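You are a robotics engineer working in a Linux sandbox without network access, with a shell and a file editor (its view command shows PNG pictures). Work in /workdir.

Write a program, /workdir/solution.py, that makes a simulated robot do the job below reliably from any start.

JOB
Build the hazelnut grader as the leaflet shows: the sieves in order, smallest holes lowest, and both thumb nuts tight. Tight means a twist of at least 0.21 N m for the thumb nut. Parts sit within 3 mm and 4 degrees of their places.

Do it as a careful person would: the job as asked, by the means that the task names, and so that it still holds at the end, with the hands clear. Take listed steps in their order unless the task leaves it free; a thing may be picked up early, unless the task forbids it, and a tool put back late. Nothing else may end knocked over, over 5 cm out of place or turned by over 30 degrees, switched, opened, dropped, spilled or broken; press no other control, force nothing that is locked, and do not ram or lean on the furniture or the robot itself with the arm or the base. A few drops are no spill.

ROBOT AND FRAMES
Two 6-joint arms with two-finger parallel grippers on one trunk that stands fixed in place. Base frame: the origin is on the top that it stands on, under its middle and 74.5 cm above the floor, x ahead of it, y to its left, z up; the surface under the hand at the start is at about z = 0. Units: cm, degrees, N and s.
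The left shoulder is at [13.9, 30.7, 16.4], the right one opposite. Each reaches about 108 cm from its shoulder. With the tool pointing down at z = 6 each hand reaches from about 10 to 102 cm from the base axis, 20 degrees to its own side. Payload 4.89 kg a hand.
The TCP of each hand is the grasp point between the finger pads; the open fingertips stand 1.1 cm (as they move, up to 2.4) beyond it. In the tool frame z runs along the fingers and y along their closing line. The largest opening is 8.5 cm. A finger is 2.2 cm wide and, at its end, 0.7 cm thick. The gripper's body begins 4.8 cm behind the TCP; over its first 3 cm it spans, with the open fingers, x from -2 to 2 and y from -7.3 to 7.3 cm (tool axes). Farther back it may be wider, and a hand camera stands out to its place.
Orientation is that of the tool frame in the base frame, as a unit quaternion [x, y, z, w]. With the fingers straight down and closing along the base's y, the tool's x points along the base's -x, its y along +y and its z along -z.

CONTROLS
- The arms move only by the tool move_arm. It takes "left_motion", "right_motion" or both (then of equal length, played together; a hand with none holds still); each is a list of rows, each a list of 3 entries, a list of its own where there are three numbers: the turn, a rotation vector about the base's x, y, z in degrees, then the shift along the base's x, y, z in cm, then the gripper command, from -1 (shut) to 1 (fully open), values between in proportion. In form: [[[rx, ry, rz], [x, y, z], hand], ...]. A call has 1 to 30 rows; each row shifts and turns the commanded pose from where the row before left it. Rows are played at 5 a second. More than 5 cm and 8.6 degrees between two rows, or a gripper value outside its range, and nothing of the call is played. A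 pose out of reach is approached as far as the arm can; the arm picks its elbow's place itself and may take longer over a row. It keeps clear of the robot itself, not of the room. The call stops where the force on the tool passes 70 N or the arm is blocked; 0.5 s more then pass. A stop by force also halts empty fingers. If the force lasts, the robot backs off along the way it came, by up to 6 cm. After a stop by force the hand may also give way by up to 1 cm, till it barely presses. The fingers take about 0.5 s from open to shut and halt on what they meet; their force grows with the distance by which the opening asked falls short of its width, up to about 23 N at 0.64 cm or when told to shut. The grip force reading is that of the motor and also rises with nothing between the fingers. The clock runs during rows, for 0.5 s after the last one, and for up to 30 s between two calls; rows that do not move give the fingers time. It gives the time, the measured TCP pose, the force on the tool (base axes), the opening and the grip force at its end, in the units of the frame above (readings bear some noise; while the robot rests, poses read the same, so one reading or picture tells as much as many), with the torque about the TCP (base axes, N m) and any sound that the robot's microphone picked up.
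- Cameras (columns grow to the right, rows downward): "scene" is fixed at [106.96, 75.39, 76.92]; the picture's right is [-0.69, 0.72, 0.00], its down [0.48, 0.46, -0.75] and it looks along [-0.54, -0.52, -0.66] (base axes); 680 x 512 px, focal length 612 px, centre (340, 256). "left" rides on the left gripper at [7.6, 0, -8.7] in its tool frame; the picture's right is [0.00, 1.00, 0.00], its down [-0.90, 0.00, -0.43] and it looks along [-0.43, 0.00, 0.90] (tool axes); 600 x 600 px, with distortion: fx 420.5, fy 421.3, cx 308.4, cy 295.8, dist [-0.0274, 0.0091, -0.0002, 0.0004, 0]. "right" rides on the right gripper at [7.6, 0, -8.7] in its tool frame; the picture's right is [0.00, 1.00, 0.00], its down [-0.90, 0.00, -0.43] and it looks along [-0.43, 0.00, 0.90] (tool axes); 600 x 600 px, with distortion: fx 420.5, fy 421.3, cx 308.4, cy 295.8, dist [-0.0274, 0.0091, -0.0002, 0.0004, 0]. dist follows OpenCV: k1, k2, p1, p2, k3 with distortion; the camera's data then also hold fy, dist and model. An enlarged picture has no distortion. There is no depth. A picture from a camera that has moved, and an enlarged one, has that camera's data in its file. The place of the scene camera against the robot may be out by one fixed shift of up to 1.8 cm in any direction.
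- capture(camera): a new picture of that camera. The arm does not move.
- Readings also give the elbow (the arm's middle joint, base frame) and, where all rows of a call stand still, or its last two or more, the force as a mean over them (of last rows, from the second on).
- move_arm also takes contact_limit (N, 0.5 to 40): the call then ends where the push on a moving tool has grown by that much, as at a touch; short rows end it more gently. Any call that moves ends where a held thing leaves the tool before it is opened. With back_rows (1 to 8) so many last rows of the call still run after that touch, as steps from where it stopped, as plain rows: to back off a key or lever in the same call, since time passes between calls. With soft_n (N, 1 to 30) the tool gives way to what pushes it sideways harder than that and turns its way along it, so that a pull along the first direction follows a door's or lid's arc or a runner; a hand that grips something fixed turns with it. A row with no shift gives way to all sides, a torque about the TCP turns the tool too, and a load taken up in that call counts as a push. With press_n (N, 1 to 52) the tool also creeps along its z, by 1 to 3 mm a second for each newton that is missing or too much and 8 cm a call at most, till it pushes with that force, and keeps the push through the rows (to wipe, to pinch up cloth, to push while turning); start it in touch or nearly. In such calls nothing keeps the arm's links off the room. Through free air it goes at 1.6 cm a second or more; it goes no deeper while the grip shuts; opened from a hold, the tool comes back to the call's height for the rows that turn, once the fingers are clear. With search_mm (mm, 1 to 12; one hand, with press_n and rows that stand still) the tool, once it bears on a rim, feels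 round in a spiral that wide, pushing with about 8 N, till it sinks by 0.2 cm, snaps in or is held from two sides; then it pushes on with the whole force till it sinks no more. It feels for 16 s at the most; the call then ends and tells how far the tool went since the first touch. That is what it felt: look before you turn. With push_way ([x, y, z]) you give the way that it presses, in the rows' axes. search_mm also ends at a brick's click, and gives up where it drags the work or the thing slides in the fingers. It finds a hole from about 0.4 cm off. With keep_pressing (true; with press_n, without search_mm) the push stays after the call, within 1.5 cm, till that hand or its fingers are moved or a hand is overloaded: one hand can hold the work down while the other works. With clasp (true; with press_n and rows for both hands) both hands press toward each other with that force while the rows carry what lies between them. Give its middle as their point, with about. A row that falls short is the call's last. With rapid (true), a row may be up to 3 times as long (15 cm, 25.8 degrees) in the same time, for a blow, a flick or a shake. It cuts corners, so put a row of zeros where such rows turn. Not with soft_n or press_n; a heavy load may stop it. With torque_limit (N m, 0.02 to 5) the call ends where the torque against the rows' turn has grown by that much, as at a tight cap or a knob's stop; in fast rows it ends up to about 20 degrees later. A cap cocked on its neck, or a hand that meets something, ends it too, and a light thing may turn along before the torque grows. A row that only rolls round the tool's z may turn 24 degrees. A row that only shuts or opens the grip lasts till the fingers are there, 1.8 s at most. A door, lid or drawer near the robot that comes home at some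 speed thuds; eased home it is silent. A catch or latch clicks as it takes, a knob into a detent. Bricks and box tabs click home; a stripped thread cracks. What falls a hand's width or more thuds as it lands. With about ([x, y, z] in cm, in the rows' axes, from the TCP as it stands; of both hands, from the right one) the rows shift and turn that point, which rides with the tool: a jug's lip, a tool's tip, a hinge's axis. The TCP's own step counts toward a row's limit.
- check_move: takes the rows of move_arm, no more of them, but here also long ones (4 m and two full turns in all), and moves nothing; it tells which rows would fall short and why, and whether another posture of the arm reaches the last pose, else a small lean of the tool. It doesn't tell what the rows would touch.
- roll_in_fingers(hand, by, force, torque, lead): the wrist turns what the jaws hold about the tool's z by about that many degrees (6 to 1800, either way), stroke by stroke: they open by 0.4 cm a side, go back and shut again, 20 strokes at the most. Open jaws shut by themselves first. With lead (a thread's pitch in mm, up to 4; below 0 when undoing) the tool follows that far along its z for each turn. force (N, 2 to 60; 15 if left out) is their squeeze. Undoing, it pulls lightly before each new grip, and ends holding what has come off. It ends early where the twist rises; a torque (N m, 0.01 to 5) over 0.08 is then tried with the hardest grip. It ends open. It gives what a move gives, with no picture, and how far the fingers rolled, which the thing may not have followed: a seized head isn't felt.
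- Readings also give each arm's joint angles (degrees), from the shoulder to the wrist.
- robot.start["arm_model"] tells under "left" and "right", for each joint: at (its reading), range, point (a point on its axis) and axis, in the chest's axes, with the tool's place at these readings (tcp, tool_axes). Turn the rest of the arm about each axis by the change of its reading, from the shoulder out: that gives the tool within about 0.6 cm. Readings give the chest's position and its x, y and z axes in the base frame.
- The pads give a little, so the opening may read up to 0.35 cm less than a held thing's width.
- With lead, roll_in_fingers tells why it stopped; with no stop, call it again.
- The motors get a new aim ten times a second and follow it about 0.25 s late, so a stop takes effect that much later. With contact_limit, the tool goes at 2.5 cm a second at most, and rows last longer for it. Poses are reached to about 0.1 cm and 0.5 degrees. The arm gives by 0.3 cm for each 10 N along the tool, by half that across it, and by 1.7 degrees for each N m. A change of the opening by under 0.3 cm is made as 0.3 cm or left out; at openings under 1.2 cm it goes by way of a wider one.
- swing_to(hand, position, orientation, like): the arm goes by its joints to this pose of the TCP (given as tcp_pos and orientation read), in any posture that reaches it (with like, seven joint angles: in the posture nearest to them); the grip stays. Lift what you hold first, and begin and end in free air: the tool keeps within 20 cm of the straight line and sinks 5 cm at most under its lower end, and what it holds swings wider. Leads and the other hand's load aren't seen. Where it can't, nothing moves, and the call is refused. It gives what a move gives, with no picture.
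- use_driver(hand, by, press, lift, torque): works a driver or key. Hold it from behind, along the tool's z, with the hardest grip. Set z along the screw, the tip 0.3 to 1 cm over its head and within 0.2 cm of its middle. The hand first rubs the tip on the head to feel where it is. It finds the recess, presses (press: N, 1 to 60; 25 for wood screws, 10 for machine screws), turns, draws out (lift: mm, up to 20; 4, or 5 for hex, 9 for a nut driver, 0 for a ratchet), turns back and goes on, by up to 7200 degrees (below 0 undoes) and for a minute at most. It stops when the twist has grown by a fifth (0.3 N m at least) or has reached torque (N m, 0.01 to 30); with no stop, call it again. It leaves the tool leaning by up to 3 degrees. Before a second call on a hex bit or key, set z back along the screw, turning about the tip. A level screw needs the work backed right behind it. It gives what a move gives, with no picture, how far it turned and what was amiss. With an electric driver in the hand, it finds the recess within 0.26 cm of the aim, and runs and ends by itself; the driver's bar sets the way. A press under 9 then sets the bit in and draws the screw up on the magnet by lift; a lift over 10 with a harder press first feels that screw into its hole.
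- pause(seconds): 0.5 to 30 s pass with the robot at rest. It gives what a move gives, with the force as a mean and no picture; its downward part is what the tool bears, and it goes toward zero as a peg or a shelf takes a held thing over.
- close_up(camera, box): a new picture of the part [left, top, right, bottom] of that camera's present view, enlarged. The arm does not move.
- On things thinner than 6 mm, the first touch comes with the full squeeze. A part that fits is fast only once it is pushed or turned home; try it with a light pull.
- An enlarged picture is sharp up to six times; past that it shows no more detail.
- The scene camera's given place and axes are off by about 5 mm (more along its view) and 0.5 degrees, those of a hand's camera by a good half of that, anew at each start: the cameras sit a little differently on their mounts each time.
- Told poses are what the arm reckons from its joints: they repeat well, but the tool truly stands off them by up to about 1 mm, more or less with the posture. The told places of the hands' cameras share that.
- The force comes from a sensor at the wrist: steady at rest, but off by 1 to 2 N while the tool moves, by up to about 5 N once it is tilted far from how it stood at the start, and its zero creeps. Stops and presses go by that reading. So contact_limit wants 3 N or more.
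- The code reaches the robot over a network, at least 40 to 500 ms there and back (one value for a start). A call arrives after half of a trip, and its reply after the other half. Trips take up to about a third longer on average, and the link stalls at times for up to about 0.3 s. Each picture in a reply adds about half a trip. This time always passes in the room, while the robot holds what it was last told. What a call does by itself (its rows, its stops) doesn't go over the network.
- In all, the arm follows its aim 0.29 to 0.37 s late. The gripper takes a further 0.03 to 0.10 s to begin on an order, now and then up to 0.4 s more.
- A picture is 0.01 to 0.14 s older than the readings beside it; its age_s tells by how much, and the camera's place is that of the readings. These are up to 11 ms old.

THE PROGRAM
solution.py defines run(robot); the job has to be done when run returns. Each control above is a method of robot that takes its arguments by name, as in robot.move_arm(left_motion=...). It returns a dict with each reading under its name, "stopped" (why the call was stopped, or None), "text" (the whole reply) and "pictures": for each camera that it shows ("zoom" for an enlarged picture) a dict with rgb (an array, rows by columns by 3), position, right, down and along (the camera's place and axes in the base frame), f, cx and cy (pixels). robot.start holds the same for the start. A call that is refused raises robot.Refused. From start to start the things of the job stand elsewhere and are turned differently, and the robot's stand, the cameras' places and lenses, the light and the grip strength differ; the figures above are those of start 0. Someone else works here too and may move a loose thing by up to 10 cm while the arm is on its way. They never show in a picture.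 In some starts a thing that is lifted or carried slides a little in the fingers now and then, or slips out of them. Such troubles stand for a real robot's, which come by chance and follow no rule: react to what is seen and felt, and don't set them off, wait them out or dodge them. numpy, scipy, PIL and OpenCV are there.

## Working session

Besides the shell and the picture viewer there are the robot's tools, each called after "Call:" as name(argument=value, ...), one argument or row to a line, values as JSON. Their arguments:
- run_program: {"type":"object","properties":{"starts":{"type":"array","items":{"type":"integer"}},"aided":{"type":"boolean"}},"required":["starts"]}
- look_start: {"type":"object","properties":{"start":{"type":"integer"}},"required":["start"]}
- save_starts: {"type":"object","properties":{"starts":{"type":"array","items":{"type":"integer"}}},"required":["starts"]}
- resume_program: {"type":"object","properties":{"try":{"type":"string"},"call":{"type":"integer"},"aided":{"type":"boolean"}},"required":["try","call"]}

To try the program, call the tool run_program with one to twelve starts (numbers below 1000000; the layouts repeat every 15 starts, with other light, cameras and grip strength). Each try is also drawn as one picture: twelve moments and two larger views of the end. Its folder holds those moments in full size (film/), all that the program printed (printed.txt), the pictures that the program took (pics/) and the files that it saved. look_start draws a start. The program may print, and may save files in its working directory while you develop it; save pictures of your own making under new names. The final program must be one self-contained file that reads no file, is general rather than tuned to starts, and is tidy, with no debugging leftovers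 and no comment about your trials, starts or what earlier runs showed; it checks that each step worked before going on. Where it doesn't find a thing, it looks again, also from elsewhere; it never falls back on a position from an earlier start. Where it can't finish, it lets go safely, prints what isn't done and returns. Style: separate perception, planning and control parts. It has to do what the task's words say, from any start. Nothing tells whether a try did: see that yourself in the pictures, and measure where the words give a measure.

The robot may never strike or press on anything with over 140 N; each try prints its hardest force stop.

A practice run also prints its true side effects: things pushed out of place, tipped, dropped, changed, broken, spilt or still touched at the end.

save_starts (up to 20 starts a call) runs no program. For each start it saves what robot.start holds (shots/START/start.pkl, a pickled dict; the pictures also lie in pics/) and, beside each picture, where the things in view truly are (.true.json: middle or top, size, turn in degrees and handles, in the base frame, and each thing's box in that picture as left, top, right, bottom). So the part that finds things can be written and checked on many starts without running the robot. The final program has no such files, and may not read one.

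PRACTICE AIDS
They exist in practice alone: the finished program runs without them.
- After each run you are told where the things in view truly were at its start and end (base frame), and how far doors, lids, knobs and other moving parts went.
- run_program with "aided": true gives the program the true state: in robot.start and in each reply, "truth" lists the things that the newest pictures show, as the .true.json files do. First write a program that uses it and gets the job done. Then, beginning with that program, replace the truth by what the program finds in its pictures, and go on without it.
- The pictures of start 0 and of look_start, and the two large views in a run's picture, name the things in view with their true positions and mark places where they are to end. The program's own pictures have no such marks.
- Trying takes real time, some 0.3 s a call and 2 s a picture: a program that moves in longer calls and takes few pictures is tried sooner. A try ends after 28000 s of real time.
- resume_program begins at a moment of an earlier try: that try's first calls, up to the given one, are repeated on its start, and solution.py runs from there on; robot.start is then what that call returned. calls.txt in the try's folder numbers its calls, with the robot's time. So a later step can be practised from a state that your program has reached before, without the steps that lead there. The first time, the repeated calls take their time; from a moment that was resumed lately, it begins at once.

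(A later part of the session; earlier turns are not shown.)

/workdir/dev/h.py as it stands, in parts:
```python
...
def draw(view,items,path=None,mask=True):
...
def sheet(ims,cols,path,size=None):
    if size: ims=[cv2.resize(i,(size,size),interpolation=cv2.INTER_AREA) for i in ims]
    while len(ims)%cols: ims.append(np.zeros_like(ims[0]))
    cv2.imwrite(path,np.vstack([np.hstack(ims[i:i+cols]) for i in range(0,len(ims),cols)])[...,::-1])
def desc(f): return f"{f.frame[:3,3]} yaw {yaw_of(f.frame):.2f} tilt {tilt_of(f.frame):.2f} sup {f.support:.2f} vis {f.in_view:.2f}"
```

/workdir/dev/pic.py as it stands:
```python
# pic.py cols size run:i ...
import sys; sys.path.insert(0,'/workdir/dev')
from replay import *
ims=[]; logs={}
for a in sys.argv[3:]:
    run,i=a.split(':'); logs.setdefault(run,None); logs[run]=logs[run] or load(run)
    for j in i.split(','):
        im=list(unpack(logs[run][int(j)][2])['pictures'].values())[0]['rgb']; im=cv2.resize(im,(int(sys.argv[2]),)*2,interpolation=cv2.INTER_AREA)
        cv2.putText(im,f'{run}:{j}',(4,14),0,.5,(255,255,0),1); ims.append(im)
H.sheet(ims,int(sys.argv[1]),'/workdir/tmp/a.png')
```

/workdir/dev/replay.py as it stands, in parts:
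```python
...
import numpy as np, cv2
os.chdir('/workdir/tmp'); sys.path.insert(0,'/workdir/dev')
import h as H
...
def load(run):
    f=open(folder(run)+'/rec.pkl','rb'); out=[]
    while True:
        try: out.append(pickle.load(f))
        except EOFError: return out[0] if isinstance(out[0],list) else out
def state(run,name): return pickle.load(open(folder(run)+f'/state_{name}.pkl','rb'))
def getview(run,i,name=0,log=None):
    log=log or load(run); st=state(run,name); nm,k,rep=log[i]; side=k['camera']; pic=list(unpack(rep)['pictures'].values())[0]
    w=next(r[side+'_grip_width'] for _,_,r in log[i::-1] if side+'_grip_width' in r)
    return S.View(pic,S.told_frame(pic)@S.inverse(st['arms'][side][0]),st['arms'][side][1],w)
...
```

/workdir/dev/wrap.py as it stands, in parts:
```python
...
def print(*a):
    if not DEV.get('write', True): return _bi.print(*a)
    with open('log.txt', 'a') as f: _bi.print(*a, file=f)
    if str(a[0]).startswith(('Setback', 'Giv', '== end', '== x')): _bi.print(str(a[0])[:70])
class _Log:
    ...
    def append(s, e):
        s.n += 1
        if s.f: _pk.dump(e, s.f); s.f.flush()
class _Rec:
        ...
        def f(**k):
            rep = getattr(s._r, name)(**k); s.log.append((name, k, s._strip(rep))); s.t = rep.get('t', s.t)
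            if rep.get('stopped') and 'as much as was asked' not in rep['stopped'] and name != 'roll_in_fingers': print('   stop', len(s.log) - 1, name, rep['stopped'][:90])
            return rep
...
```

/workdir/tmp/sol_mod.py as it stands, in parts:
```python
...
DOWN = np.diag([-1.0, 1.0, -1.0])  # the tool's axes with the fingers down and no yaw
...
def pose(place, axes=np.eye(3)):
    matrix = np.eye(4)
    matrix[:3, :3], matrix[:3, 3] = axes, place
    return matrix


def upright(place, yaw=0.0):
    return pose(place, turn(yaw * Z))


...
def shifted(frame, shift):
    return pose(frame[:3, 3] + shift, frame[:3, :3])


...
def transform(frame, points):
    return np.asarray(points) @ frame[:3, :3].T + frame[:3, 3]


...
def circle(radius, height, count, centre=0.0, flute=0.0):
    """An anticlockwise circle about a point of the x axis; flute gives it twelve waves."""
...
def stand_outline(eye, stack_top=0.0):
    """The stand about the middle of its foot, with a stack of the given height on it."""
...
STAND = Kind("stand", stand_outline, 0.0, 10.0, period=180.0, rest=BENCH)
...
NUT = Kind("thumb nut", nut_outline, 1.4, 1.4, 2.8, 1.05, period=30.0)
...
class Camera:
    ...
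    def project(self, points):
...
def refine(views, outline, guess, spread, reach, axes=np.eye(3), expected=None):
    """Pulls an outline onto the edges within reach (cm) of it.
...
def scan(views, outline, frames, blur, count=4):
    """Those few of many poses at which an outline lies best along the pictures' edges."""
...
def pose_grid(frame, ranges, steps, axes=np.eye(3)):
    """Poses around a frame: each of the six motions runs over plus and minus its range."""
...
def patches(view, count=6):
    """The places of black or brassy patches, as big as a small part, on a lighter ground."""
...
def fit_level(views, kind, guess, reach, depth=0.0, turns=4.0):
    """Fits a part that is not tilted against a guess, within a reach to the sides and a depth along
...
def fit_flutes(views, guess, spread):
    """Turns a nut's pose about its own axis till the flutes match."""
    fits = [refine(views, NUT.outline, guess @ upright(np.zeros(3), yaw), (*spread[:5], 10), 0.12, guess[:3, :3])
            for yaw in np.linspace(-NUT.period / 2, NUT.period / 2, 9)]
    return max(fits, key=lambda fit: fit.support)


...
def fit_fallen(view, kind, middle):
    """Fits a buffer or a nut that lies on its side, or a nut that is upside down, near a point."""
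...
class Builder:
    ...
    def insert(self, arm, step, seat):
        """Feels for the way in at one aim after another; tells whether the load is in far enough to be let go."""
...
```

```bash
cd /workdir && python dev/replay.py 21_34 555 620 nut | cut -c1-260
```

```text
555 close_up l [252, 269, 376, 393] [('thumb nut', [61.9, 31.5, 1.5], 90.0, 0, [0.8, 2.2])]
556 move_ l 1214.5 [61.91, 31.44, 3.47] yaw -0.2 tilt 0.2 w 4.64 F [0.5, 0.1, 0.4] T [0.0, 0.05, -0.02]  [('thumb nut', [61.9, 31.5, 1.5], 90.0, 0, [0.8, 2.2])]
557 move_ l 1216.0 [61.91, 31.44, 3.47] yaw -0.2 tilt 0.2 w 2.81 F [0.2, -0.3, 0.7] T [0.03, 0.01, -0.02]  [('thumb nut', [61.9, 31.5, 1.5], 90.0, 0, [0.8, 2.2])]
558 move_ l 1218.1 [61.91, 31.41, 5.44] yaw -0.2 tilt 0.2 w 2.81 F [0.8, 0.3, -0.7] T [-0.03, 0.1, -0.03]  [('thumb nut', [61.8, 31.5, 3.5], 90.0, 0, [2.8, 4.2])]
559 close_up l [237, 281, 394, 439] [('thumb nut', [61.8, 31.5, 3.5], 90.0, 0, [2.8, 4.2])]
560 move_ l 1221.8 [56.55, 31.39, 17.98] yaw -0.2 tilt 0.2 w 3.47 F [0.3, 0.1, 0.6] T [0.0, 0.03, -0.02]  [('thumb nut', [64.2, 29.6, 1.5], 13.0, 180, [0.8, 2.2])]
561 move_ l 1224.3 [56.5, 31.38, 33.0] yaw -0.2 tilt 0.2 w 3.47 F [0.4, 0.0, 0.1] T [0.01, 0.05, -0.05]  [('thumb nut', [64.2, 29.6, 1.5], 13.0, 180, [0.8, 2.2])]
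562 move_ l 1226.0 [56.5, 31.37, 33.0] yaw -0.2 tilt 0.2 w 8.51 F [0.3, 0.1, 0.0] T [0.01, 0.05, -0.05]  [('thumb nut', [64.2, 29.6, 1.5], 13.0, 180, [0.8, 2.2])]
563 move_ l 1228.8 [44.04, 14.96, 38.05] yaw -0.2 tilt 0.2 w 8.51 F [0.6, 0.3, 0.1] T [-0.04, 0.07, -0.03]  [('thumb nut', [64.2, 29.6, 1.5], 13.0, 180, [0.8, 2.2])]
564 capture l  [('thumb nut', [64.2, 29.6, 1.5], 13.0, 180, [0.8, 2.2])]
565 move_ l 1234.7 [42.06, 55.91, 38.04] yaw -0.2 tilt 0.2 w 8.51 F [0.3, 0.1, -0.1] T [-0.01, 0.02, -0.02]  [('thumb nut', [64.2, 29.6, 1.5], 13.0, 180, [0.8, 2.2])]
566 move_ r 1236.7 [42.13, -30.17, 37.96] yaw 0.2 tilt 0.4 w 8.48 F [-0.1, -0.1, -0.1] T [0.06, 0.0, 0.02]  [('thumb nut', [64.2, 29.6, 1.5], 13.0, 180, [0.8, 2.2])]
567 move_ r 1238.8 [44.03, -16.06, 38.03] yaw 0.2 tilt 0.2 w 8.48 F [0.0, -0.7, -0.1] T [0.14, 0.01, 0.02]  [('thumb nut', [64.2, 29.6, 1.5], 13.0, 180, [0.8, 2.2])]
568 capture r  [('thumb nut', [64.2, 29.6, 1.5], 13.0, 180, [0.8, 2.2]), ('thumb nut', [45.9, 7.7, 25.0], 77.0, 0, [24.3, 25.7])]
569 move_ l 1242.9 [44.04, 45.98, 38.09] yaw -0.2 tilt 0.1 w 8.51 F [0.5, 0.7, 0.3] T [-0.09, 0.07, -0.01]  [('thumb nut', [64.2, 29.6, 1.5], 13.0, 180, [0.8, 2.2]), ('thumb nut', [45.9, 7.7, 25.0], 77.0, 0, [24.3, 25.7])]
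570 capture l  [('thumb nut', [64.2, 29.6, 1.5], 13.0, 180, [0.8, 2.2]), ('thumb nut', [45.9, 7.7, 25.0], 77.0, 0, [24.3, 25.7])]
571 move_ l 1247.6 [50.01, 65.99, 37.99] yaw -0.2 tilt 0.0 w 8.51 F [0.6, 0.4, 0.1] T [-0.06, 0.08, -0.01]  [('thumb nut', [64.2, 29.6, 1.5], 13.0, 180, [0.8, 2.2]), ('thumb nut', [45.9, 7.7, 25.0], 77.0, 0, [24.3, 25.7])]
572 capture l  [('thumb nut', [64.2, 29.6, 1.5], 13.0, 180, [0.8, 2.2]), ('thumb nut', [45.9, 7.7, 25.0], 77.0, 0, [24.3, 25.7])]
573 move_ r 1252.0 [50.05, -38.06, 37.93] yaw 0.2 tilt 0.3 w 8.48 F [-0.4, 0.3, -0.2] T [0.01, -0.02, 0.01]  [('thumb nut', [64.2, 29.6, 1.5], 13.0, 180, [0.8, 2.2]), ('thumb nut', [45.9, 7.7, 25.0], 77.0, 0, [24.3, 25.7])]
574 capture r  [('thumb nut', [64.2, 29.6, 1.5], 13.0, 180, [0.8, 2.2]), ('thumb nut', [45.9, 7.7, 25.0], 77.0, 0, [24.3, 25.7])]
575 move_ l 1256.9 [54.09, 29.91, 37.98] yaw -0.2 tilt 0.1 w 8.51 F [0.3, 0.2, 0.0] T [-0.02, 0.04, 0.0]  [('thumb nut', [64.2, 29.6, 1.5], 13.0, 180, [0.8, 2.2]), ('thumb nut', [45.9, 7.7, 25.0], 77.0, 0, [24.3, 25.7])]
576 capture l  [('thumb nut', [64.2, 29.6, 1.5], 13.0, 180, [0.8, 2.2]), ('thumb nut', [45.9, 7.7, 25.0], 77.0, 0, [24.3, 25.7])]
577 move_ l 1260.9 [45.98, 18.67, 33.01] yaw -0.2 tilt 0.1 w 8.51 F [0.5, 0.3, 0.7] T [-0.03, 0.07, -0.01]  [('thumb nut', [64.2, 29.6, 1.5], 13.0, 180, [0.8, 2.2]), ('thumb nut', [45.9, 7.7, 25.0], 77.0, 0, [24.3, 25.7])]
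578 close_up l [358, 227, 488, 357] [('thumb nut', [64.2, 29.6, 1.5], 13.0, 180, [0.8, 2.2]), ('thumb nut', [45.9, 7.7, 25.0], 77.0, 0, [24.3, 25.7])]
579 move_ l 1262.9 [45.99, 27.59, 33.03] yaw -0.2 tilt 0.1 w 8.51 F [0.3, -0.3, 0.0] T [0.05, 0.03, -0.01]  [('thumb nut', [64.2, 29.6, 1.5], 13.0, 180, [0.8, 2.2]), ('thumb nut', [45.9, 7.7, 25.0], 77.0, 0, [24.3, 25.7])]
580 close_up l [141, 228, 270, 358] [('thumb nut', [64.2, 29.6, 1.5], 13.0, 180, [0.8, 2.2]), ('thumb nut', [45.9, 7.7, 25.0], 77.0, 0, [24.3, 25.7])]
581 move_ l 1267.1 [44.02, 45.96, 38.06] yaw -0.2 tilt 0.0 w 8.51 F [0.5, -0.2, 0.1] T [0.03, 0.02, -0.03]  [('thumb nut', [64.2, 29.6, 1.5], 13.0, 180, [0.8, 2.2]), ('thumb nut', [45.9, 7.7, 25.0], 77.0, 0, [24.3, 25.7])]
582 close_up l [0, 170, 240, 410] [('thumb nut', [64.2, 29.6, 1.5], 13.0, 180, [0.8, 2.2]), ('thumb nut', [45.9, 7.7, 25.0], 77.0, 0, [24.3, 25.7])]
583 close_up l [121, 278, 241, 398] [('thumb nut', [64.2, 29.6, 1.5], 13.0, 180, [0.8, 2.2]), ('thumb nut', [45.9, 7.7, 25.0], 77.0, 0, [24.3, 25.7])]
584 move_ l 1272.3 [44.02, 45.96, 38.06] yaw -0.2 tilt 0.0 w 4.64 F [0.4, -0.3, 0.0] T [0.04, 0.02, -0.02]  [('thumb nut', [64.2, 29.6, 1.5], 13.0, 180, [0.8, 2.2]), ('thumb nut', [45.9, 7.7, 25.0], 77.0, 0, [24.3, 25.7])]
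585 move_ l 1276.2 [64.31, 29.53, 8.26] yaw -0.2 tilt 0.1 w 4.64 F [0.8, 0.2, 0.5] T [-0.03, 0.1, -0.03]  [('thumb nut', [64.2, 29.6, 1.5], 13.0, 180, [0.8, 2.2]), ('thumb nut', [45.9, 7.7, 25.0], 77.0, 0, [24.3, 25.7])]
586 close_up l [251, 230, 376, 355] [('thumb nut', [64.2, 29.6, 1.5], 13.0, 180, [0.8, 2.2]), ('thumb nut', [45.9, 7.7, 25.0], 77.0, 0, [24.3, 25.7])]
587 move_ l 1281.9 [64.31, 29.52, 33.0] yaw -0.2 tilt 0.1 w 4.64 F [0.5, 0.0, -0.1] T [0.02, 0.04, -0.03]  [('thumb nut', [64.2, 29.6, 1.5], 13.0, 180, [0.8, 2.2]), ('thumb nut', [45.9, 7.7, 25.0], 77.0, 0, [24.3, 25.7])]
588 move_ l 1283.5 [64.31, 29.52, 33.0] yaw -0.2 tilt 0.1 w 8.51 F [0.4, 0.1, -0.1] T [0.01, 0.04, -0.03]  [('thumb nut', [64.2, 29.6, 1.5], 13.0, 180, [0.8, 2.2]), ('thumb nut', [45.9, 7.7, 25.0], 77.0, 0, [24.3, 25.7])]
589 move_ l 1286.4 [43.98, 45.98, 38.03] yaw -0.2 tilt 0.1 w 8.51 F [0.0, 0.1, 0.0] T [-0.02, -0.01, -0.01]  [('thumb nut', [64.2, 29.6, 1.5], 13.0, 180, [0.8, 2.2]), ('thumb nut', [45.9, 7.7, 25.0], 77.0, 0, [24.3, 25.7])]
590 close_up l [0, 170, 240, 410] [('thumb nut', [64.2, 29.6, 1.5], 13.0, 180, [0.8, 2.2]), ('thumb nut', [45.9, 7.7, 25.0], 77.0, 0, [24.3, 25.7])]
591 close_up l [121, 278, 241, 398] [('thumb nut', [64.2, 29.6, 1.5], 13.0, 180, [0.8, 2.2]), ('thumb nut', [45.9, 7.7, 25.0], 77.0, 0, [24.3, 25.7])]
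592 move_ l 1291.8 [44.01, 45.96, 38.02] yaw -0.2 tilt 0.0 w 4.64 F [-0.1, -0.2, 0.2] T [0.02, -0.03, -0.01]  [('thumb nut', [64.2, 29.6, 1.5], 13.0, 180, [0.8, 2.2]), ('thumb nut', [45.9, 7.7, 25.0], 77.0, 0, [24.3, 25.7])]
593 move_ l 1295.7 [64.24, 29.53, 8.36] yaw -0.2 tilt 0.1 w 4.64 F [0.1, 0.2, 0.6] T [-0.02, -0.01, -0.02]  [('thumb nut', [64.2, 29.6, 1.5], 13.0, 180, [0.8, 2.2]), ('thumb nut', [45.9, 7.7, 25.0], 77.0, 0, [24.3, 25.7])]
594 close_up l [252, 230, 376, 354] [('thumb nut', [64.2, 29.6, 1.5], 13.0, 180, [0.8, 2.2]), ('thumb nut', [45.9, 7.7, 25.0], 77.0, 0, [24.3, 25.7])]
595 move_ l 1301.3 [64.24, 29.53, 33.0] yaw -0.2 tilt 0.1 w 4.64 F [0.3, 0.1, 0.1] T [-0.01, 0.05, -0.02]  [('thumb nut', [64.2, 29.6, 1.5], 13.0, 180, [0.8, 2.2]), ('thumb nut', [45.9, 7.7, 25.0], 77.0, 0, [24.3, 25.7])]
596 move_ l 1302.8 [64.24, 29.53, 32.99] yaw -0.2 tilt 0.1 w 8.51 F [0.4, 0.1, 0.1] T [0.0, 0.05, -0.03]  [('thumb nut', [64.2, 29.6, 1.5], 13.0, 180, [0.8, 2.2]), ('thumb nut', [45.9, 7.7, 25.0], 77.0, 0, [24.3, 25.7])]
597 move_ l 1305.8 [44.07, 45.92, 37.98] yaw -0.2 tilt 0.0 w 8.51 F [0.2, -0.3, 0.3] T [0.04, -0.01, -0.04]  [('thumb nut', [64.2, 29.6, 1.5], 13.0, 180, [0.8, 2.2]), ('thumb nut', [45.9, 7.7, 25.0], 77.0, 0, [24.3, 25.7])]
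598 close_up l [0, 170, 240, 410] [('thumb nut', [64.2, 29.6, 1.5], 13.0, 180, [0.8, 2.2]), ('thumb nut', [45.9, 7.7, 25.0], 77.0, 0, [24.3, 25.7])]
599 close_up l [121, 277, 241, 397] [('thumb nut', [64.2, 29.6, 1.5], 13.0, 180, [0.8, 2.2]), ('thumb nut', [45.9, 7.7, 25.0], 77.0, 0, [24.3, 25.7])]
600 move_ l 1310.9 [44.08, 45.92, 37.98] yaw -0.2 tilt 0.1 w 4.64 F [0.3, -0.3, 0.4] T [0.06, 0.0, -0.04]  [('thumb nut', [64.2, 29.6, 1.5], 13.0, 180, [0.8, 2.2]), ('thumb nut', [45.9, 7.7, 25.0], 77.0, 0, [24.3, 25.7])]
601 move_ l 1314.9 [64.23, 29.53, 8.29] yaw -0.2 tilt 0.1 w 4.64 F [0.4, 0.2, 0.8] T [-0.02, 0.06, -0.02]  [('thumb nut', [64.2, 29.6, 1.5], 13.0, 180, [0.8, 2.2]), ('thumb nut', [45.9, 7.7, 25.0], 77.0, 0, [24.3, 25.7])]
602 close_up l [252, 231, 376, 355] [('thumb nut', [64.2, 29.6, 1.5], 13.0, 180, [0.8, 2.2]), ('thumb nut', [45.9, 7.7, 25.0], 77.0, 0, [24.3, 25.7])]
603 move_ l 1320.4 [64.26, 29.51, 33.0] yaw -0.2 tilt 0.1 w 4.64 F [0.2, 0.2, 0.0] T [-0.04, 0.03, -0.03]  [('thumb nut', [64.2, 29.6, 1.5], 13.0, 180, [0.8, 2.2]), ('thumb nut', [45.9, 7.7, 25.0], 77.0, 0, [24.3, 25.7])]
604 move_ l 1321.9 [64.26, 29.51, 33.0] yaw -0.2 tilt 0.1 w 8.51 F [0.4, 0.1, 0.0] T [-0.03, 0.04, -0.03]  [('thumb nut', [64.2, 29.6, 1.5], 13.0, 180, [0.8, 2.2]), ('thumb nut', [45.9, 7.7, 25.0], 77.0, 0, [24.3, 25.7])]
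605 move_ l 1324.9 [44.03, 45.93, 38.01] yaw -0.2 tilt 0.1 w 8.51 F [0.2, 0.2, 0.5] T [-0.02, 0.01, -0.02]  [('thumb nut', [64.2, 29.6, 1.5], 13.0, 180, [0.8, 2.2]), ('thumb nut', [45.9, 7.7, 25.0], 77.0, 0, [24.3, 25.7])]
606 close_up l [0, 170, 240, 410] [('thumb nut', [64.2, 29.6, 1.5], 13.0, 180, [0.8, 2.2]), ('thumb nut', [45.9, 7.7, 25.0], 77.0, 0, [24.3, 25.7])]
607 close_up l [121, 278, 241, 398] [('thumb nut', [64.2, 29.6, 1.5], 13.0, 180, [0.8, 2.2]), ('thumb nut', [45.9, 7.7, 25.0], 77.0, 0, [24.3, 25.7])]
608 move_ l 1330.2 [44.03, 45.93, 38.01] yaw -0.2 tilt 0.1 w 4.64 F [0.2, 0.2, 0.4] T [-0.02, -0.01, -0.04]  [('thumb nut', [64.2, 29.6, 1.5], 13.0, 180, [0.8, 2.2]), ('thumb nut', [45.9, 7.7, 25.0], 77.0, 0, [24.3, 25.7])]
609 move_ l 1334.2 [64.36, 29.53, 8.32] yaw -0.2 tilt 0.1 w 4.64 F [0.4, 0.2, 0.7] T [-0.01, 0.05, -0.03]  [('thumb nut', [64.2, 29.6, 1.5], 13.0, 180, [0.8, 2.2]), ('thumb nut', [45.9, 7.7, 25.0], 77.0, 0, [24.3, 25.7])]
610 close_up l [251, 229, 375, 353] [('thumb nut', [64.2, 29.6, 1.5], 13.0, 180, [0.8, 2.2]), ('thumb nut', [45.9, 7.7, 25.0], 77.0, 0, [24.3, 25.7])]
611 move_ l 1340.0 [64.35, 29.56, 32.98] yaw -0.2 tilt 0.1 w 4.64 F [0.2, 0.0, 0.2] T [-0.02, 0.01, -0.02]  [('thumb nut', [64.2, 29.6, 1.5], 13.0, 180, [0.8, 2.2]), ('thumb nut', [45.9, 7.7, 25.0], 77.0, 0, [24.3, 25.7])]
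612 move_ l 1341.5 [64.35, 29.55, 32.98] yaw -0.2 tilt 0.1 w 8.51 F [0.1, 0.4, 0.5] T [-0.05, -0.01, -0.03]  [('thumb nut', [64.2, 29.6, 1.5], 13.0, 180, [0.8, 2.2]), ('thumb nut', [45.9, 7.7, 25.0], 77.0, 0, [24.3, 25.7])]
613 move_ l 1344.5 [44.01, 14.92, 37.97] yaw -0.1 tilt 0.1 w 8.51 F [0.8, 0.4, 0.2] T [-0.04, 0.08, -0.02]  [('thumb nut', [64.2, 29.6, 1.5], 13.0, 180, [0.8, 2.2]), ('thumb nut', [45.9, 7.7, 25.0], 77.0, 0, [24.3, 25.7])]
614 capture l  [('thumb nut', [64.2, 29.6, 1.5], 13.0, 180, [0.8, 2.2]), ('thumb nut', [45.9, 7.7, 25.0], 77.0, 0, [24.3, 25.7])]
615 move_ l 1350.3 [42.06, 55.9, 38.08] yaw -0.2 tilt 0.0 w 8.51 F [0.3, -0.1, 0.7] T [0.02, 0.01, -0.01]  [('thumb nut', [64.2, 29.6, 1.5], 13.0, 180, [0.8, 2.2]), ('thumb nut', [45.9, 7.7, 25.0], 77.0, 0, [24.3, 25.7])]
616 move_ r 1352.8 [44.0, -16.08, 37.99] yaw 0.2 tilt 0.0 w 8.48 F [-0.2, -0.4, 0.4] T [0.11, -0.03, 0.01]  [('thumb nut', [64.2, 29.6, 1.5], 13.0, 180, [0.8, 2.2]), ('thumb nut', [45.9, 7.7, 25.0], 77.0, 0, [24.3, 25.7])]
617 capture r  [('thumb nut', [64.2, 29.6, 1.5], 13.0, 180, [0.8, 2.2]), ('thumb nut', [45.9, 7.7, 25.0], 77.0, 0, [24.3, 25.7])]
618 move_ l 1357.0 [44.02, 45.94, 38.0] yaw -0.2 tilt 0.1 w 8.51 F [0.8, 0.5, 0.7] T [-0.06, 0.11, 0.0]  [('thumb nut', [64.2, 29.6, 1.5], 13.0, 180, [0.8, 2.2]), ('thumb nut', [45.9, 7.7, 25.0], 77.0, 0, [24.3, 25.7])]
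619 capture l  [('thumb nut', [64.2, 29.6, 1.5], 13.0, 180, [0.8, 2.2]), ('thumb nut', [45.9, 7.7, 25.0], 77.0, 0, [24.3, 25.7])]
620 move_ l 1361.6 [49.99, 65.96, 38.01] yaw -0.2 tilt 0.0 w 8.51 F [-0.1, 0.0, 0.5] T [0.01, -0.03, -0.03]  [('thumb nut', [64.2, 29.6, 1.5], 13.0, 180, [0.8, 2.2]), ('thumb nut', [45.9, 7.7, 25.0], 77.0, 0, [24.3, 25.7])]
```

```bash
cd /workdir && python dev/pic.py 3 480 21_34:564,583,586 21_35:710,720,721 && python dev/replay.py 21_35 700 745 nut | cut -c1-60 | awk '{printf "%s | ", $0} NR%3==0 {print ""}'
```

```text
700 move_ l 1553.3 [46.82, 21.44, 33.01] yaw 0.3 tilt 0.2 w  | 701 move_ l 1555.2 [46.82, 21.44, 33.01] yaw 0.3 tilt 0.2 w  | 702 move_ l 1557.0 [43.94, 14.96, 37.92] yaw -0.1 tilt 0.3 w | 
703 capture l  [('thumb nut', [41.3, 47.5, 1.5], -158.0, 180 | 704 move_ l 1560.9 [45.91, 18.88, 33.01] yaw -0.1 tilt 0.4 w | 705 close_up l [350, 234, 486, 370] [('thumb nut', [41.3, 47 | 
706 move_ l 1563.2 [46.03, 27.86, 33.0] yaw -0.1 tilt 0.4 w  | 707 close_up l [120, 231, 257, 368] [('thumb nut', [41.3, 47 | 708 move_ l 1568.3 [43.96, 45.99, 38.01] yaw -0.1 tilt 0.4 w | 
709 close_up l [0, 170, 240, 410] [('thumb nut', [41.3, 47.5 | 710 close_up l [180, 170, 420, 410] [('thumb nut', [41.3, 47 | 711 close_up l [360, 170, 600, 410] [('thumb nut', [41.3, 47 | 
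712 close_up l [0, 0, 240, 240] [('thumb nut', [41.3, 47.5,  | 713 close_up l [180, 0, 420, 240] [('thumb nut', [41.3, 47.5 | 714 close_up l [261, 87, 381, 207] [('thumb nut', [41.3, 47. | 
715 close_up l [360, 0, 600, 240] [('thumb nut', [41.3, 47.5 | 716 close_up l [437, 81, 557, 201] [('thumb nut', [41.3, 47. | 717 move_ r 1582.2 [42.01, -30.1, 38.11] yaw -0.2 tilt 0.3 w | 
718 move_ r 1584.5 [43.92, -16.13, 38.0] yaw -0.2 tilt 0.3 w | 719 close_up r [0, 170, 240, 410] [('thumb nut', [41.3, 47.5 | 720 close_up r [180, 170, 420, 410] [('thumb nut', [41.3, 47 | 
721 close_up r [360, 170, 600, 410] [('thumb nut', [41.3, 47 | 722 close_up r [0, 0, 240, 240] [('thumb nut', [41.3, 47.5,  | 723 close_up r [180, 0, 420, 240] [('thumb nut', [41.3, 47.5 | 
724 close_up r [337, 0, 457, 120] [('thumb nut', [41.3, 47.5 | 725 close_up r [360, 0, 600, 240] [('thumb nut', [41.3, 47.5 | 726 close_up r [338, 0, 458, 120] [('thumb nut', [41.3, 47.5 | 
727 close_up r [398, 0, 518, 120] [('thumb nut', [41.3, 47.5 | 728 move_ l 1603.9 [43.95, 14.93, 38.0] yaw -0.1 tilt 0.4 w  | 729 close_up l [0, 170, 240, 410] [('thumb nut', [41.3, 47.5 | 
730 close_up l [180, 170, 420, 410] [('thumb nut', [41.3, 47 | 731 close_up l [360, 170, 600, 410] [('thumb nut', [41.3, 47 | 732 close_up l [0, 0, 240, 240] [('thumb nut', [41.3, 47.5,  | 
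733 close_up l [124, 0, 244, 120] [('thumb nut', [41.3, 47.5 | 734 close_up l [180, 0, 420, 240] [('thumb nut', [41.3, 47.5 | 735 close_up l [360, 0, 600, 240] [('thumb nut', [41.3, 47.5 | 
736 move_ l 1618.9 [49.96, 66.02, 37.98] yaw -0.1 tilt 0.4 w | 737 close_up l [0, 170, 240, 410] [('thumb nut', [41.3, 47.5 | 738 close_up l [180, 170, 420, 410] [('thumb nut', [41.3, 47 | 
739 close_up l [360, 170, 600, 410] [('thumb nut', [41.3, 47 | 740 close_up l [0, 0, 240, 240] [('thumb nut', [41.3, 47.5,  | 741 close_up l [180, 0, 420, 240] [('thumb nut', [41.3, 47.5 | 
742 close_up l [220, 9, 340, 129] [('thumb nut', [41.3, 47.5 | 743 close_up l [360, 0, 600, 240] [('thumb nut', [41.3, 47.5 | 744 move_ r 1631.8 [49.91, -38.09, 38.04] yaw -0.2 tilt 0.3  | 
745 close_up r [0, 170, 240, 410] [('thumb nut', [41.3, 47.5 | 
```

View /workdir/tmp/a.png

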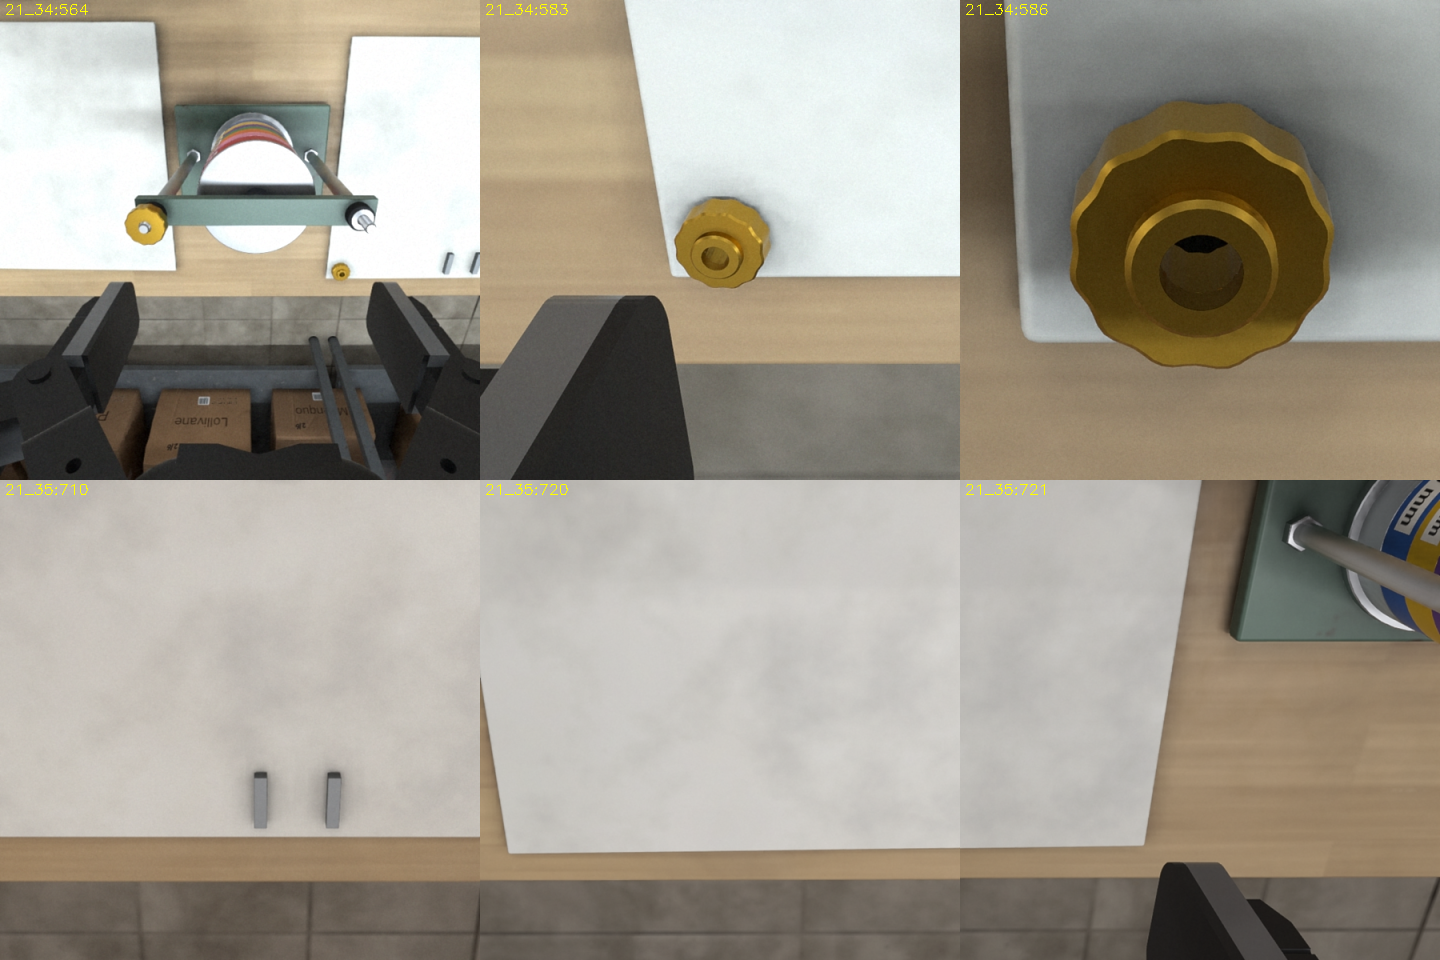

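```bash
cd /workdir && python dev/replay.py 21_30 621 800 nut | grep close_up | grep -v ', 240\]\|, 410\]' | cut -c1-50 | tr '\n' '|'; cat > dev/w1.py <<'E'
import sys; sys.path.insert(0,'/workdir/dev')
from replay import *
from sol_mod import *
ims=[]
for run,i,p in [('21_34',583,(64.2,29.6,1.3)),('21_34',586,(64.2,29.6,1.3)),('21_35',714,(41.3,47.5,1.3)),('21_35',742,(41.3,47.5,1.3))]:
    v=getview(run,i); p=np.array(p); print(run,i,'patches',np.round(patches(v),1).tolist())
    a=fit_level([v],NUT,upright(p+.5*Z),.5,1.5); b=fit_fallen(v,NUT,p+.3*Z); print(' level',H.desc(a)); print(' fallen',H.desc(b),b.frame[:3,2])
    c=fit_flutes([v],scan([v],NUT.outline,pose_grid(pose(p-.5*Z,DOWN),(.9,.9,0,0,0,0),[.1]*6),.1,1)[0],(1,1,1,3,3)); print(' flip',H.desc(c))
    ims+=[H.draw(v,[(NUT.outline,b.frame)],mask=False)]
H.sheet(ims,4,'/workdir/tmp/a.png',450)
E
python dev/w1.py
```

```text
626 close_up l [359, 226, 492, 359] []|628 close_up l [136, 224, 268, 356] []|631 close_up l [137, 184, 257, 304] []|635 close_up l [136, 175, 256, 295] []|638 close_up l [249, 227, 376, 354] []|643 close_up l [138, 183, 258, 303] []|661 close_up l [403, 182, 523, 302] []|672 close_up l [376, 11, 496, 131] []|710 close_up r [250, 7, 370, 127] []|711 close_up r [325, 2, 445, 122] []|712 close_up r [178, 16, 298, 136] []|713 close_up r [310, 21, 430, 141] []|715 close_up r [324, 2, 444, 122] []|716 close_up r [310, 22, 430, 142] []|721 close_up l [360, 225, 493, 358] []|723 close_up l [136, 226, 268, 358] []|726 close_up l [137, 183, 257, 303] []|739 close_up r [314, 0, 434, 120] []|744 close_up l [402, 181, 522, 301] []|755 close_up l [376, 11, 496, 131] []|793 close_up r [326, 2, 446, 122] []|794 close_up r [252, 7, 372, 127] []|795 close_up r [178, 16, 298, 136] []|796 close_up r [310, 21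, 430, 141] []|798 close_up r [326, 2, 446, 122] []|799 close_up r [310, 21, 430, 141] []|21_34 583 patches [[64.0, 29.6, 1.6]]
 level [64.192 29.584  1.859] yaw 12.15 tilt 0.00 sup 0.71 vis 1.00
 fallen [64.23  29.57   0.805] yaw -166.95 tilt 0.44 sup 0.79 vis 1.00 [ 0.007  0.003 -1.   ]
 flip [64.227 29.57   0.808] yaw 162.68 tilt 0.35 sup 0.80 vis 1.00
21_34 586 patches [[64.0, 29.6, 1.6]]
 level [64.18  29.57   1.775] yaw 12.35 tilt 0.00 sup 0.75 vis 1.00
 fallen [64.176 29.57   0.785] yaw -167.69 tilt 0.06 sup 0.71 vis 1.00 [ 0.     0.001 -1.   ]
 flip [64.176 29.571  0.785] yaw 162.66 tilt 0.09 sup 0.72 vis 1.00
21_35 714 patches []
 level [41.578 47.635  0.991] yaw -7.62 tilt 0.00 sup 0.71 vis 1.00
 fallen [41.708 47.67  -0.626] yaw 172.00 tilt 3.54 sup 0.69 vis 1.00 [ 0.061  0.008 -0.998]
 flip [41.436 47.586  0.934] yaw -158.45 tilt 0.28 sup 0.79 vis 1.00
21_35 742 patches [[40.5, 63.7, 1.6]]
 level [41.3 47.5  1.8] yaw -15.00 tilt 0.00 sup 0.00 vis 0.00
 fallen [40.9 46.6  1.6] yaw -90.00 tilt 90.00 sup 0.00 vis 0.00 [1. 0. 0.]
 flip [40.4 46.6  0.8] yaw -165.00 tilt 0.00 sup 0.00 vis 0.00
```

View /workdir/tmp/a.png

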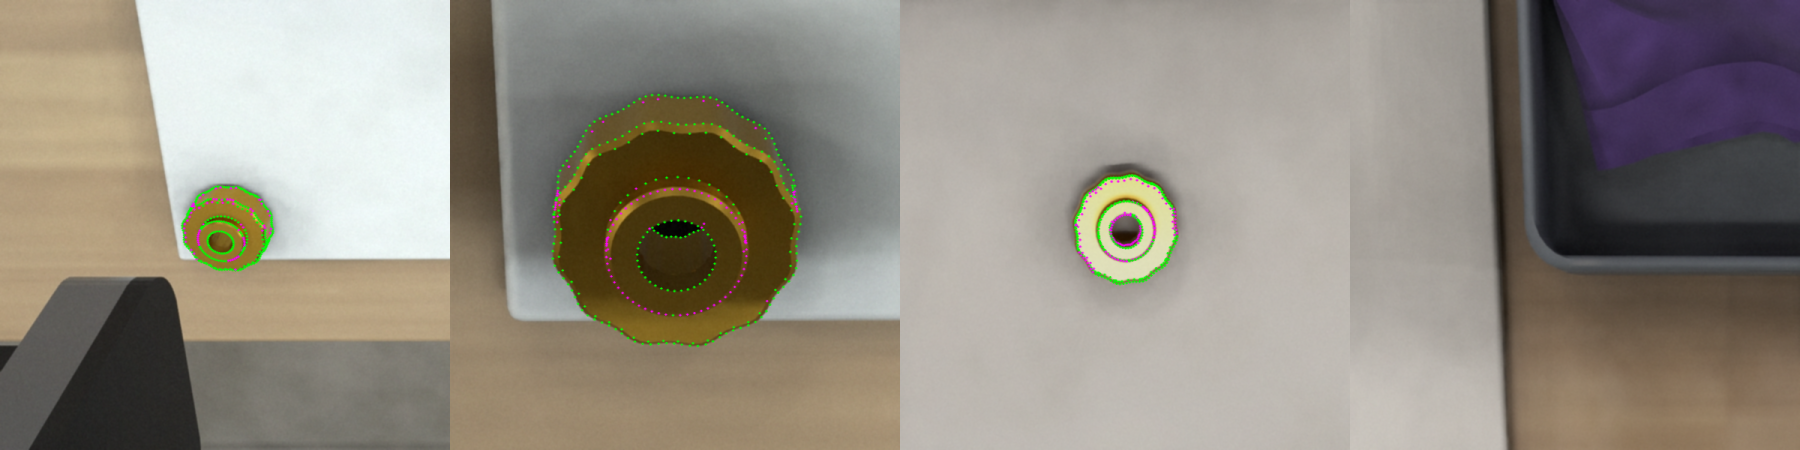

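```bash
cd /workdir && cat > dev/w2.py <<'E'
import sys; sys.path.insert(0,'/workdir/dev')
from replay import *
from sol_mod import *
v=getview('21_34',586); b=fit_fallen(v,NUT,np.array((64.2,29.6,1.6))); f=b.frame
for h in (-1.4,-1.33,-1.0):
  print(h,[(round(r,2),round(refine([v],lambda e:[circle(r,h,60)],f,(1e-3,)*3+(0,)*3,.01).support,2)) for r in np.arange(.64,.9,.02)])
im=v.image.clip(0,255).astype(np.uint8); im=(255*(im/255.)**.6).astype(np.uint8)
im2=im.copy()
for r,h in ((.725,-1.4),(.8,-1.325),(.8,-1.0)):
    for p in v.project(transform(f,circle(r,h,50)[:,0])): cv2.circle(im2,tuple(np.round(p*16).astype(int)),12,(0,255,0),-1,cv2.LINE_AA,4)
H.sheet([im[120:470,130:480],im2[120:470,130:480]],2,'/workdir/tmp/a.png',700)
E
python dev/w2.py
```

```text
-1.4 [(np.float64(0.64), 0.02), (np.float64(0.66), 0.03), (np.float64(0.68), 0.03), (np.float64(0.7), 0.02), (np.float64(0.72), 0.87), (np.float64(0.74), 0.78), (np.float64(0.76), 0.27), (np.float64(0.78), 0.27), (np.float64(0.8), 0.28), (np.float64(0.82), 0.52), (np.float64(0.84), 0.35), (np.float64(0.86), 0.17), (np.float64(0.88), 0.13)]
-1.33 [(np.float64(0.64), 0.03), (np.float64(0.66), 0.03), (np.float64(0.68), 0.02), (np.float64(0.7), 0.35), (np.float64(0.72), 0.32), (np.float64(0.74), 0.28), (np.float64(0.76), 0.28), (np.float64(0.78), 0.02), (np.float64(0.8), 0.9), (np.float64(0.82), 0.05), (np.float64(0.84), 0.12), (np.float64(0.86), 0.17), (np.float64(0.88), 0.2)]
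-1.0 [(np.float64(0.64), 0.17), (np.float64(0.66), 0.27), (np.float64(0.68), 0.18), (np.float64(0.7), 0.13), (np.float64(0.72), 0.1), (np.float64(0.74), 0.07), (np.float64(0.76), 0.18), (np.float64(0.78), 0.42), (np.float64(0.8), 0.33), (np.float64(0.82), 0.1), (np.float64(0.84), 0.07), (np.float64(0.86), 0.08), (np.float64(0.88), 0.08)]
```

View /workdir/tmp/a.png

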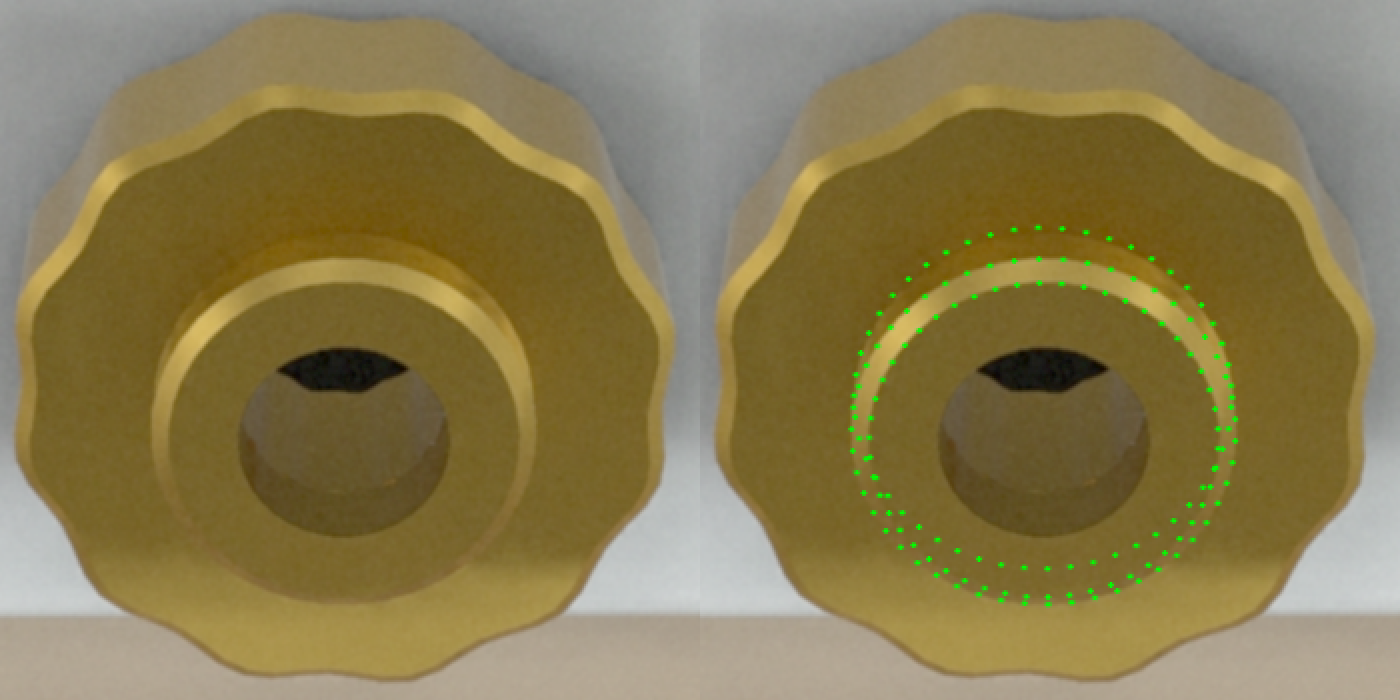

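```bash
cd /workdir && cat dev/s5.py; ls runs | tr '\n' ' '; python dev/s5.py $(ls runs | grep '^0\(1[0-9]\|2[01]\)_' | sed 's/^0//; s/_start/_/') 2>&1 | cut -c1-200 | tail -70
```

```text
import sys,re; sys.path.insert(0,'/workdir/dev')
from replay import *
for run in sys.argv[1:]:
    log=load(run); txt=open(folder(run)+'/log.txt').read()
    ev=[(int(m[1]),m[2],'nat') for m in re.finditer(r'stop (\d+) .*left the tool.*\nSetback: the (.*) slipped',txt)]+[(int(m[2])-1,m[1],'drop') for m in re.finditer(r'DROP ([a-z ]+) \d+ \[.*\] (\d+)',txt)]
    for i,name,how in sorted(ev):
        side='left' if 'left_motion' in log[i][1] else 'right'; seen={}
        for j in range(i+1,min(i+28,len(log))):
            if log[j][0]=='move_arm' and min(log[j][2]['left_tcp_pos'][2],log[j][2]['right_tcp_pos'][2])<6: break
            for t in log[j][2].get('truth',[]):
                if t['name'].endswith(name.split()[-1]): seen[tuple(t['centre'])]=t
        before={tuple(np.round(t['centre'])) for _,_,r in log[:i-3] for t in r.get('truth',[]) if t.get('tilt',9)<3}
        print(run,how,name,i,np.round(log[i][2][side+'_tcp_pos']),'->',[(t['centre'],t['tilt']) for c,t in seen.items() if tuple(np.round(c)) not in before or t['tilt']>3])
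002_start1 003_start1 004_start13 005_start2 006_start5 007_start0 008_start1 009_start1 010_start1 011_start1 012_start3 012_start4 012_start6 012_start7 013_start1 014_start15 014_start17 014_start18 014_start19 014_start20 014_start21 014_start22 014_start23 014_start24 014_start25 015_start0 015_start10 015_start11 015_start2 015_start3 015_start8 015_start9 016_start1 017_start1 018_start1 019_start0 019_start2 019_start3 020_start0 020_start2 020_start3 020_start4 021_start26 021_start27 021_start28 021_start29 021_start30 021_start31 021_start32 021_start33 021_start34 021_start35 021_start36 021_start37 Traceback (most recent call last):
  File "/workdir/dev/s5.py", line 4, in <module>
    log=load(run); txt=open(folder(run)+'/log.txt').read()
                       ~~~~^^^^^^^^^^^^^^^^^^^^^^^^
FileNotFoundError: [Errno 2] No such file or directory: '/workdir/runs/010_start1/log.txt'
```

```bash
cd /workdir && python dev/s5.py $(ls runs/*/log.txt | cut -d/ -f2 | grep '^0\(14\|15\|21\)_' | sed 's/^0//; s/_start/_/') 2>&1 | cut -c1-170 | tail -70; df -h . | tail -1; nproc
```

```text
14_15 nat catch pan 80 [53. -2. 33.] -> [([55.6, -3.4, 2.3], 0)]
14_18 nat rubber buffer 292 [53. 29. 33.] -> [([55.0, 33.8, 1.4], 0)]
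14_24 nat thumb nut 420 [59. 31. 33.] -> []
14_25 nat sieve 218 [54. 26. 33.] -> [([50.9, 33.3, 2.3], 0)]
14_25 nat lid 398 [38. 33. 28.] -> [([37.8, 33.4, 2.2], 0)]
21_26 nat sieve 75 [42. -3. 21.] -> [([40.3, -3.2, 2.3], 0)]
21_26 nat sieve 216 [ 43. -14.  31.] -> [([48.6, -14.5, 2.3], 0)]
21_26 nat clamp bar 314 [43. 58. 22.] -> []
21_26 nat clamp bar 337 [43. 58. 18.] -> []
21_26 drop washer 491 [49. 33. 33.] -> [([49.1, 36.8, 0.9], 0)]
21_26 drop thumb nut 785 [50. 31. 33.] -> [([50.8, 30.7, 1.5], 0)]
21_27 nat sieve 181 [48. -0. 33.] -> [([44.7, -6.3, 2.3], 0)]
21_27 nat sieve 231 [55. 50. 19.] -> [([53.2, 49.2, 2.3], 0)]
21_27 nat lid 277 [39. 31. 33.] -> []
21_27 drop rubber buffer 420 [51. 55. 28.] -> [([51.6, 54.9, 1.4], 0)]
21_27 drop washer 509 [55. 46. 23.] -> [([56.5, 46.4, 0.9], 0)]
21_27 drop thumb nut 693 [46. 19. 33.] -> [([46.8, 21.3, 23.8], 0)]
21_28 drop washer 407 [49. 38. 33.] -> [([48.8, 36.3, 0.9], 180)]
21_28 drop thumb nut 767 [48. 23. 33.] -> [([49.1, 26.4, 1.7], 14)]
21_29 drop rubber buffer 349 [49. 50. 33.] -> [([49.8, 54.4, 1.4], 0)]
21_29 drop washer 438 [49. 45. 33.] -> [([49.9, 51.0, 0.9], 0)]
21_29 drop thumb nut 628 [52. 32. 27.] -> [([53.7, 32.9, 2.1], 90)]
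21_30 drop rubber buffer 321 [49. 50. 33.] -> [([49.4, 53.2, 1.4], 0)]
21_30 drop washer 418 [49. 45. 33.] -> [([49.8, 50.6, 0.9], 0)]
21_30 drop thumb nut 620 [53. 32. 26.] -> []
21_31 nat catch pan 53 [60.  0. 26.] -> [([57.8, 9.2, 2.3], 11)]
21_32 drop washer 384 [49. 36. 33.] -> [([48.9, 40.5, 0.9], 0)]
21_33 drop rubber buffer 320 [53. 58. 25.] -> []
21_33 drop washer 409 [55. 46. 23.] -> [([56.6, 46.8, 0.9], 180)]
21_33 drop thumb nut 670 [47. 18. 33.] -> [([166.0, -26.1, -73.2], 90)]
21_34 drop washer 381 [51. 46. 31.] -> [([53.3, 55.3, 0.9], 0)]
21_34 drop thumb nut 560 [57. 31. 18.] -> [([64.2, 29.6, 1.5], 180)]
21_35 nat clamp bar 269 [50.  8. 33.] -> [([60.5, 2.8, 1.3], 7)]
21_35 drop rubber buffer 406 [51. 58. 30.] -> [([52.8, 57.8, 1.4], 0)]
21_35 nat rubber buffer 436 [47. 25. 33.] -> [([47.0, 29.8, 1.4], 0)]
21_35 drop washer 528 [57. 47. 18.] -> [([59.9, 47.5, 0.9], 0)]
21_35 drop thumb nut 700 [47. 21. 33.] -> [([41.3, 47.5, 1.5], 180)]
21_36 drop rubber buffer 319 [51. 58. 30.] -> [([53.0, 58.1, 1.4], 0)]
21_36 drop washer 408 [57. 46. 18.] -> [([59.2, 46.4, 0.9], 0)]
21_36 drop thumb nut 588 [48. 27. 33.] -> []
21_37 drop rubber buffer 320 [51. 58. 31.] -> [([53.0, 57.9, 1.4], 0)]
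21_37 drop washer 409 [57. 46. 18.] -> [([60.1, 46.0, 0.9], 180)]
21_37 drop thumb nut 634 [48. 26. 33.] -> [([49.3, 31.0, 1.5], 0)]
/dev/vda        252G  8.4G   73G  11% /
2
```

```bash
cd /workdir && cp -r src tmp/src_021 && python - <<'E'
import sys; sys.path.insert(0,'/workdir/dev')
from replay import *
from sol_mod import *
for r in (26,27,30,34):
    st=state(f'21_{r}',1); print(r,sorted((round(p[3],3),round(p[2],2),p[0][:3]) for p in st['loose']))
# stand supports with a full stack
log=load('21_34'); st=state('21_34',15)
K=replace(STAND,outline=lambda e:stand_outline(e,22.1))
for i in (564,568,570,572,574,576):
    v=getview('21_34',i,15,log); f=fit_level([v],K,st['stand'],.8,.8); g=fit_level([v],K,shifted(st['stand'],3*X),.8,.8); h=fit_level([v],K,shifted(st['stand'],3*Y),.8,.8); print(i,H.desc(f),'off',round(g.support,2),round(h.support,2))
v=getview('21_34',564,15,log); f=fit_level([v],K,st['stand'],.8,.8)
ims=[H.draw(v,[(K.outline,f.frame)])]
log=load('21_31')
for i in (78,88):
    v=getview('21_31',i,0,log); ims.append(H.draw(v,[],mask=False))
H.sheet(ims,3,'/workdir/tmp/a.png')
E
```

```text
26 [(0.0, 0.98, 'lid'), (0.874, 0.96, 'sie'), (0.973, 0.98, 'sie'), (1.071, 0.98, 'sie'), (1.173, 1.0, 'sie'), (1.273, 0.94, 'sie'), (1.373, 0.95, 'sie'), (1.451, 0.95, 'sie')]
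27 [(0.0, 0.99, 'lid'), (0.852, 0.96, 'sie'), (0.974, 0.99, 'sie'), (1.052, 0.94, 'sie'), (1.174, 1.0, 'sie'), (1.253, 0.95, 'sie'), (1.352, 0.93, 'sie'), (1.451, 0.95, 'sie')]
30 [(0.0, 0.96, 'lid'), (0.85, 0.94, 'sie'), (0.973, 0.98, 'sie'), (1.05, 0.92, 'sie'), (1.173, 1.0, 'sie'), (1.251, 0.93, 'sie'), (1.351, 0.89, 'sie'), (1.451, 0.93, 'sie')]
34 [(0.0, 1.0, 'lid'), (0.852, 0.91, 'sie'), (0.953, 0.99, 'sie'), (1.071, 0.91, 'sie'), (1.171, 1.0, 'sie'), (1.254, 0.95, 'sie'), (1.352, 0.95, 'sie'), (1.45, 0.94, 'sie')]
564 [45.919 15.492 -0.056] yaw 89.77 tilt 0.00 sup 0.55 vis 1.00 off 0.16 0.22
568 [46.071 15.418  0.071] yaw 89.84 tilt 0.00 sup 0.77 vis 0.40 off 0.32 0.45
570 [45.909 15.492  0.091] yaw 89.83 tilt 0.00 sup 0.82 vis 0.49 off 0.37 0.51
572 [45.941 15.513 -0.   ] yaw 89.89 tilt 0.00 sup 0.00 vis 0.00 off 0.0 0.0
574 [45.941 15.513 -0.   ] yaw 89.89 tilt 0.00 sup 0.00 vis 0.00 off 0.0 0.0
576 [45.952 15.406  0.132] yaw 90.23 tilt 0.00 sup 0.58 vis 0.77 off 0.29 0.35
```

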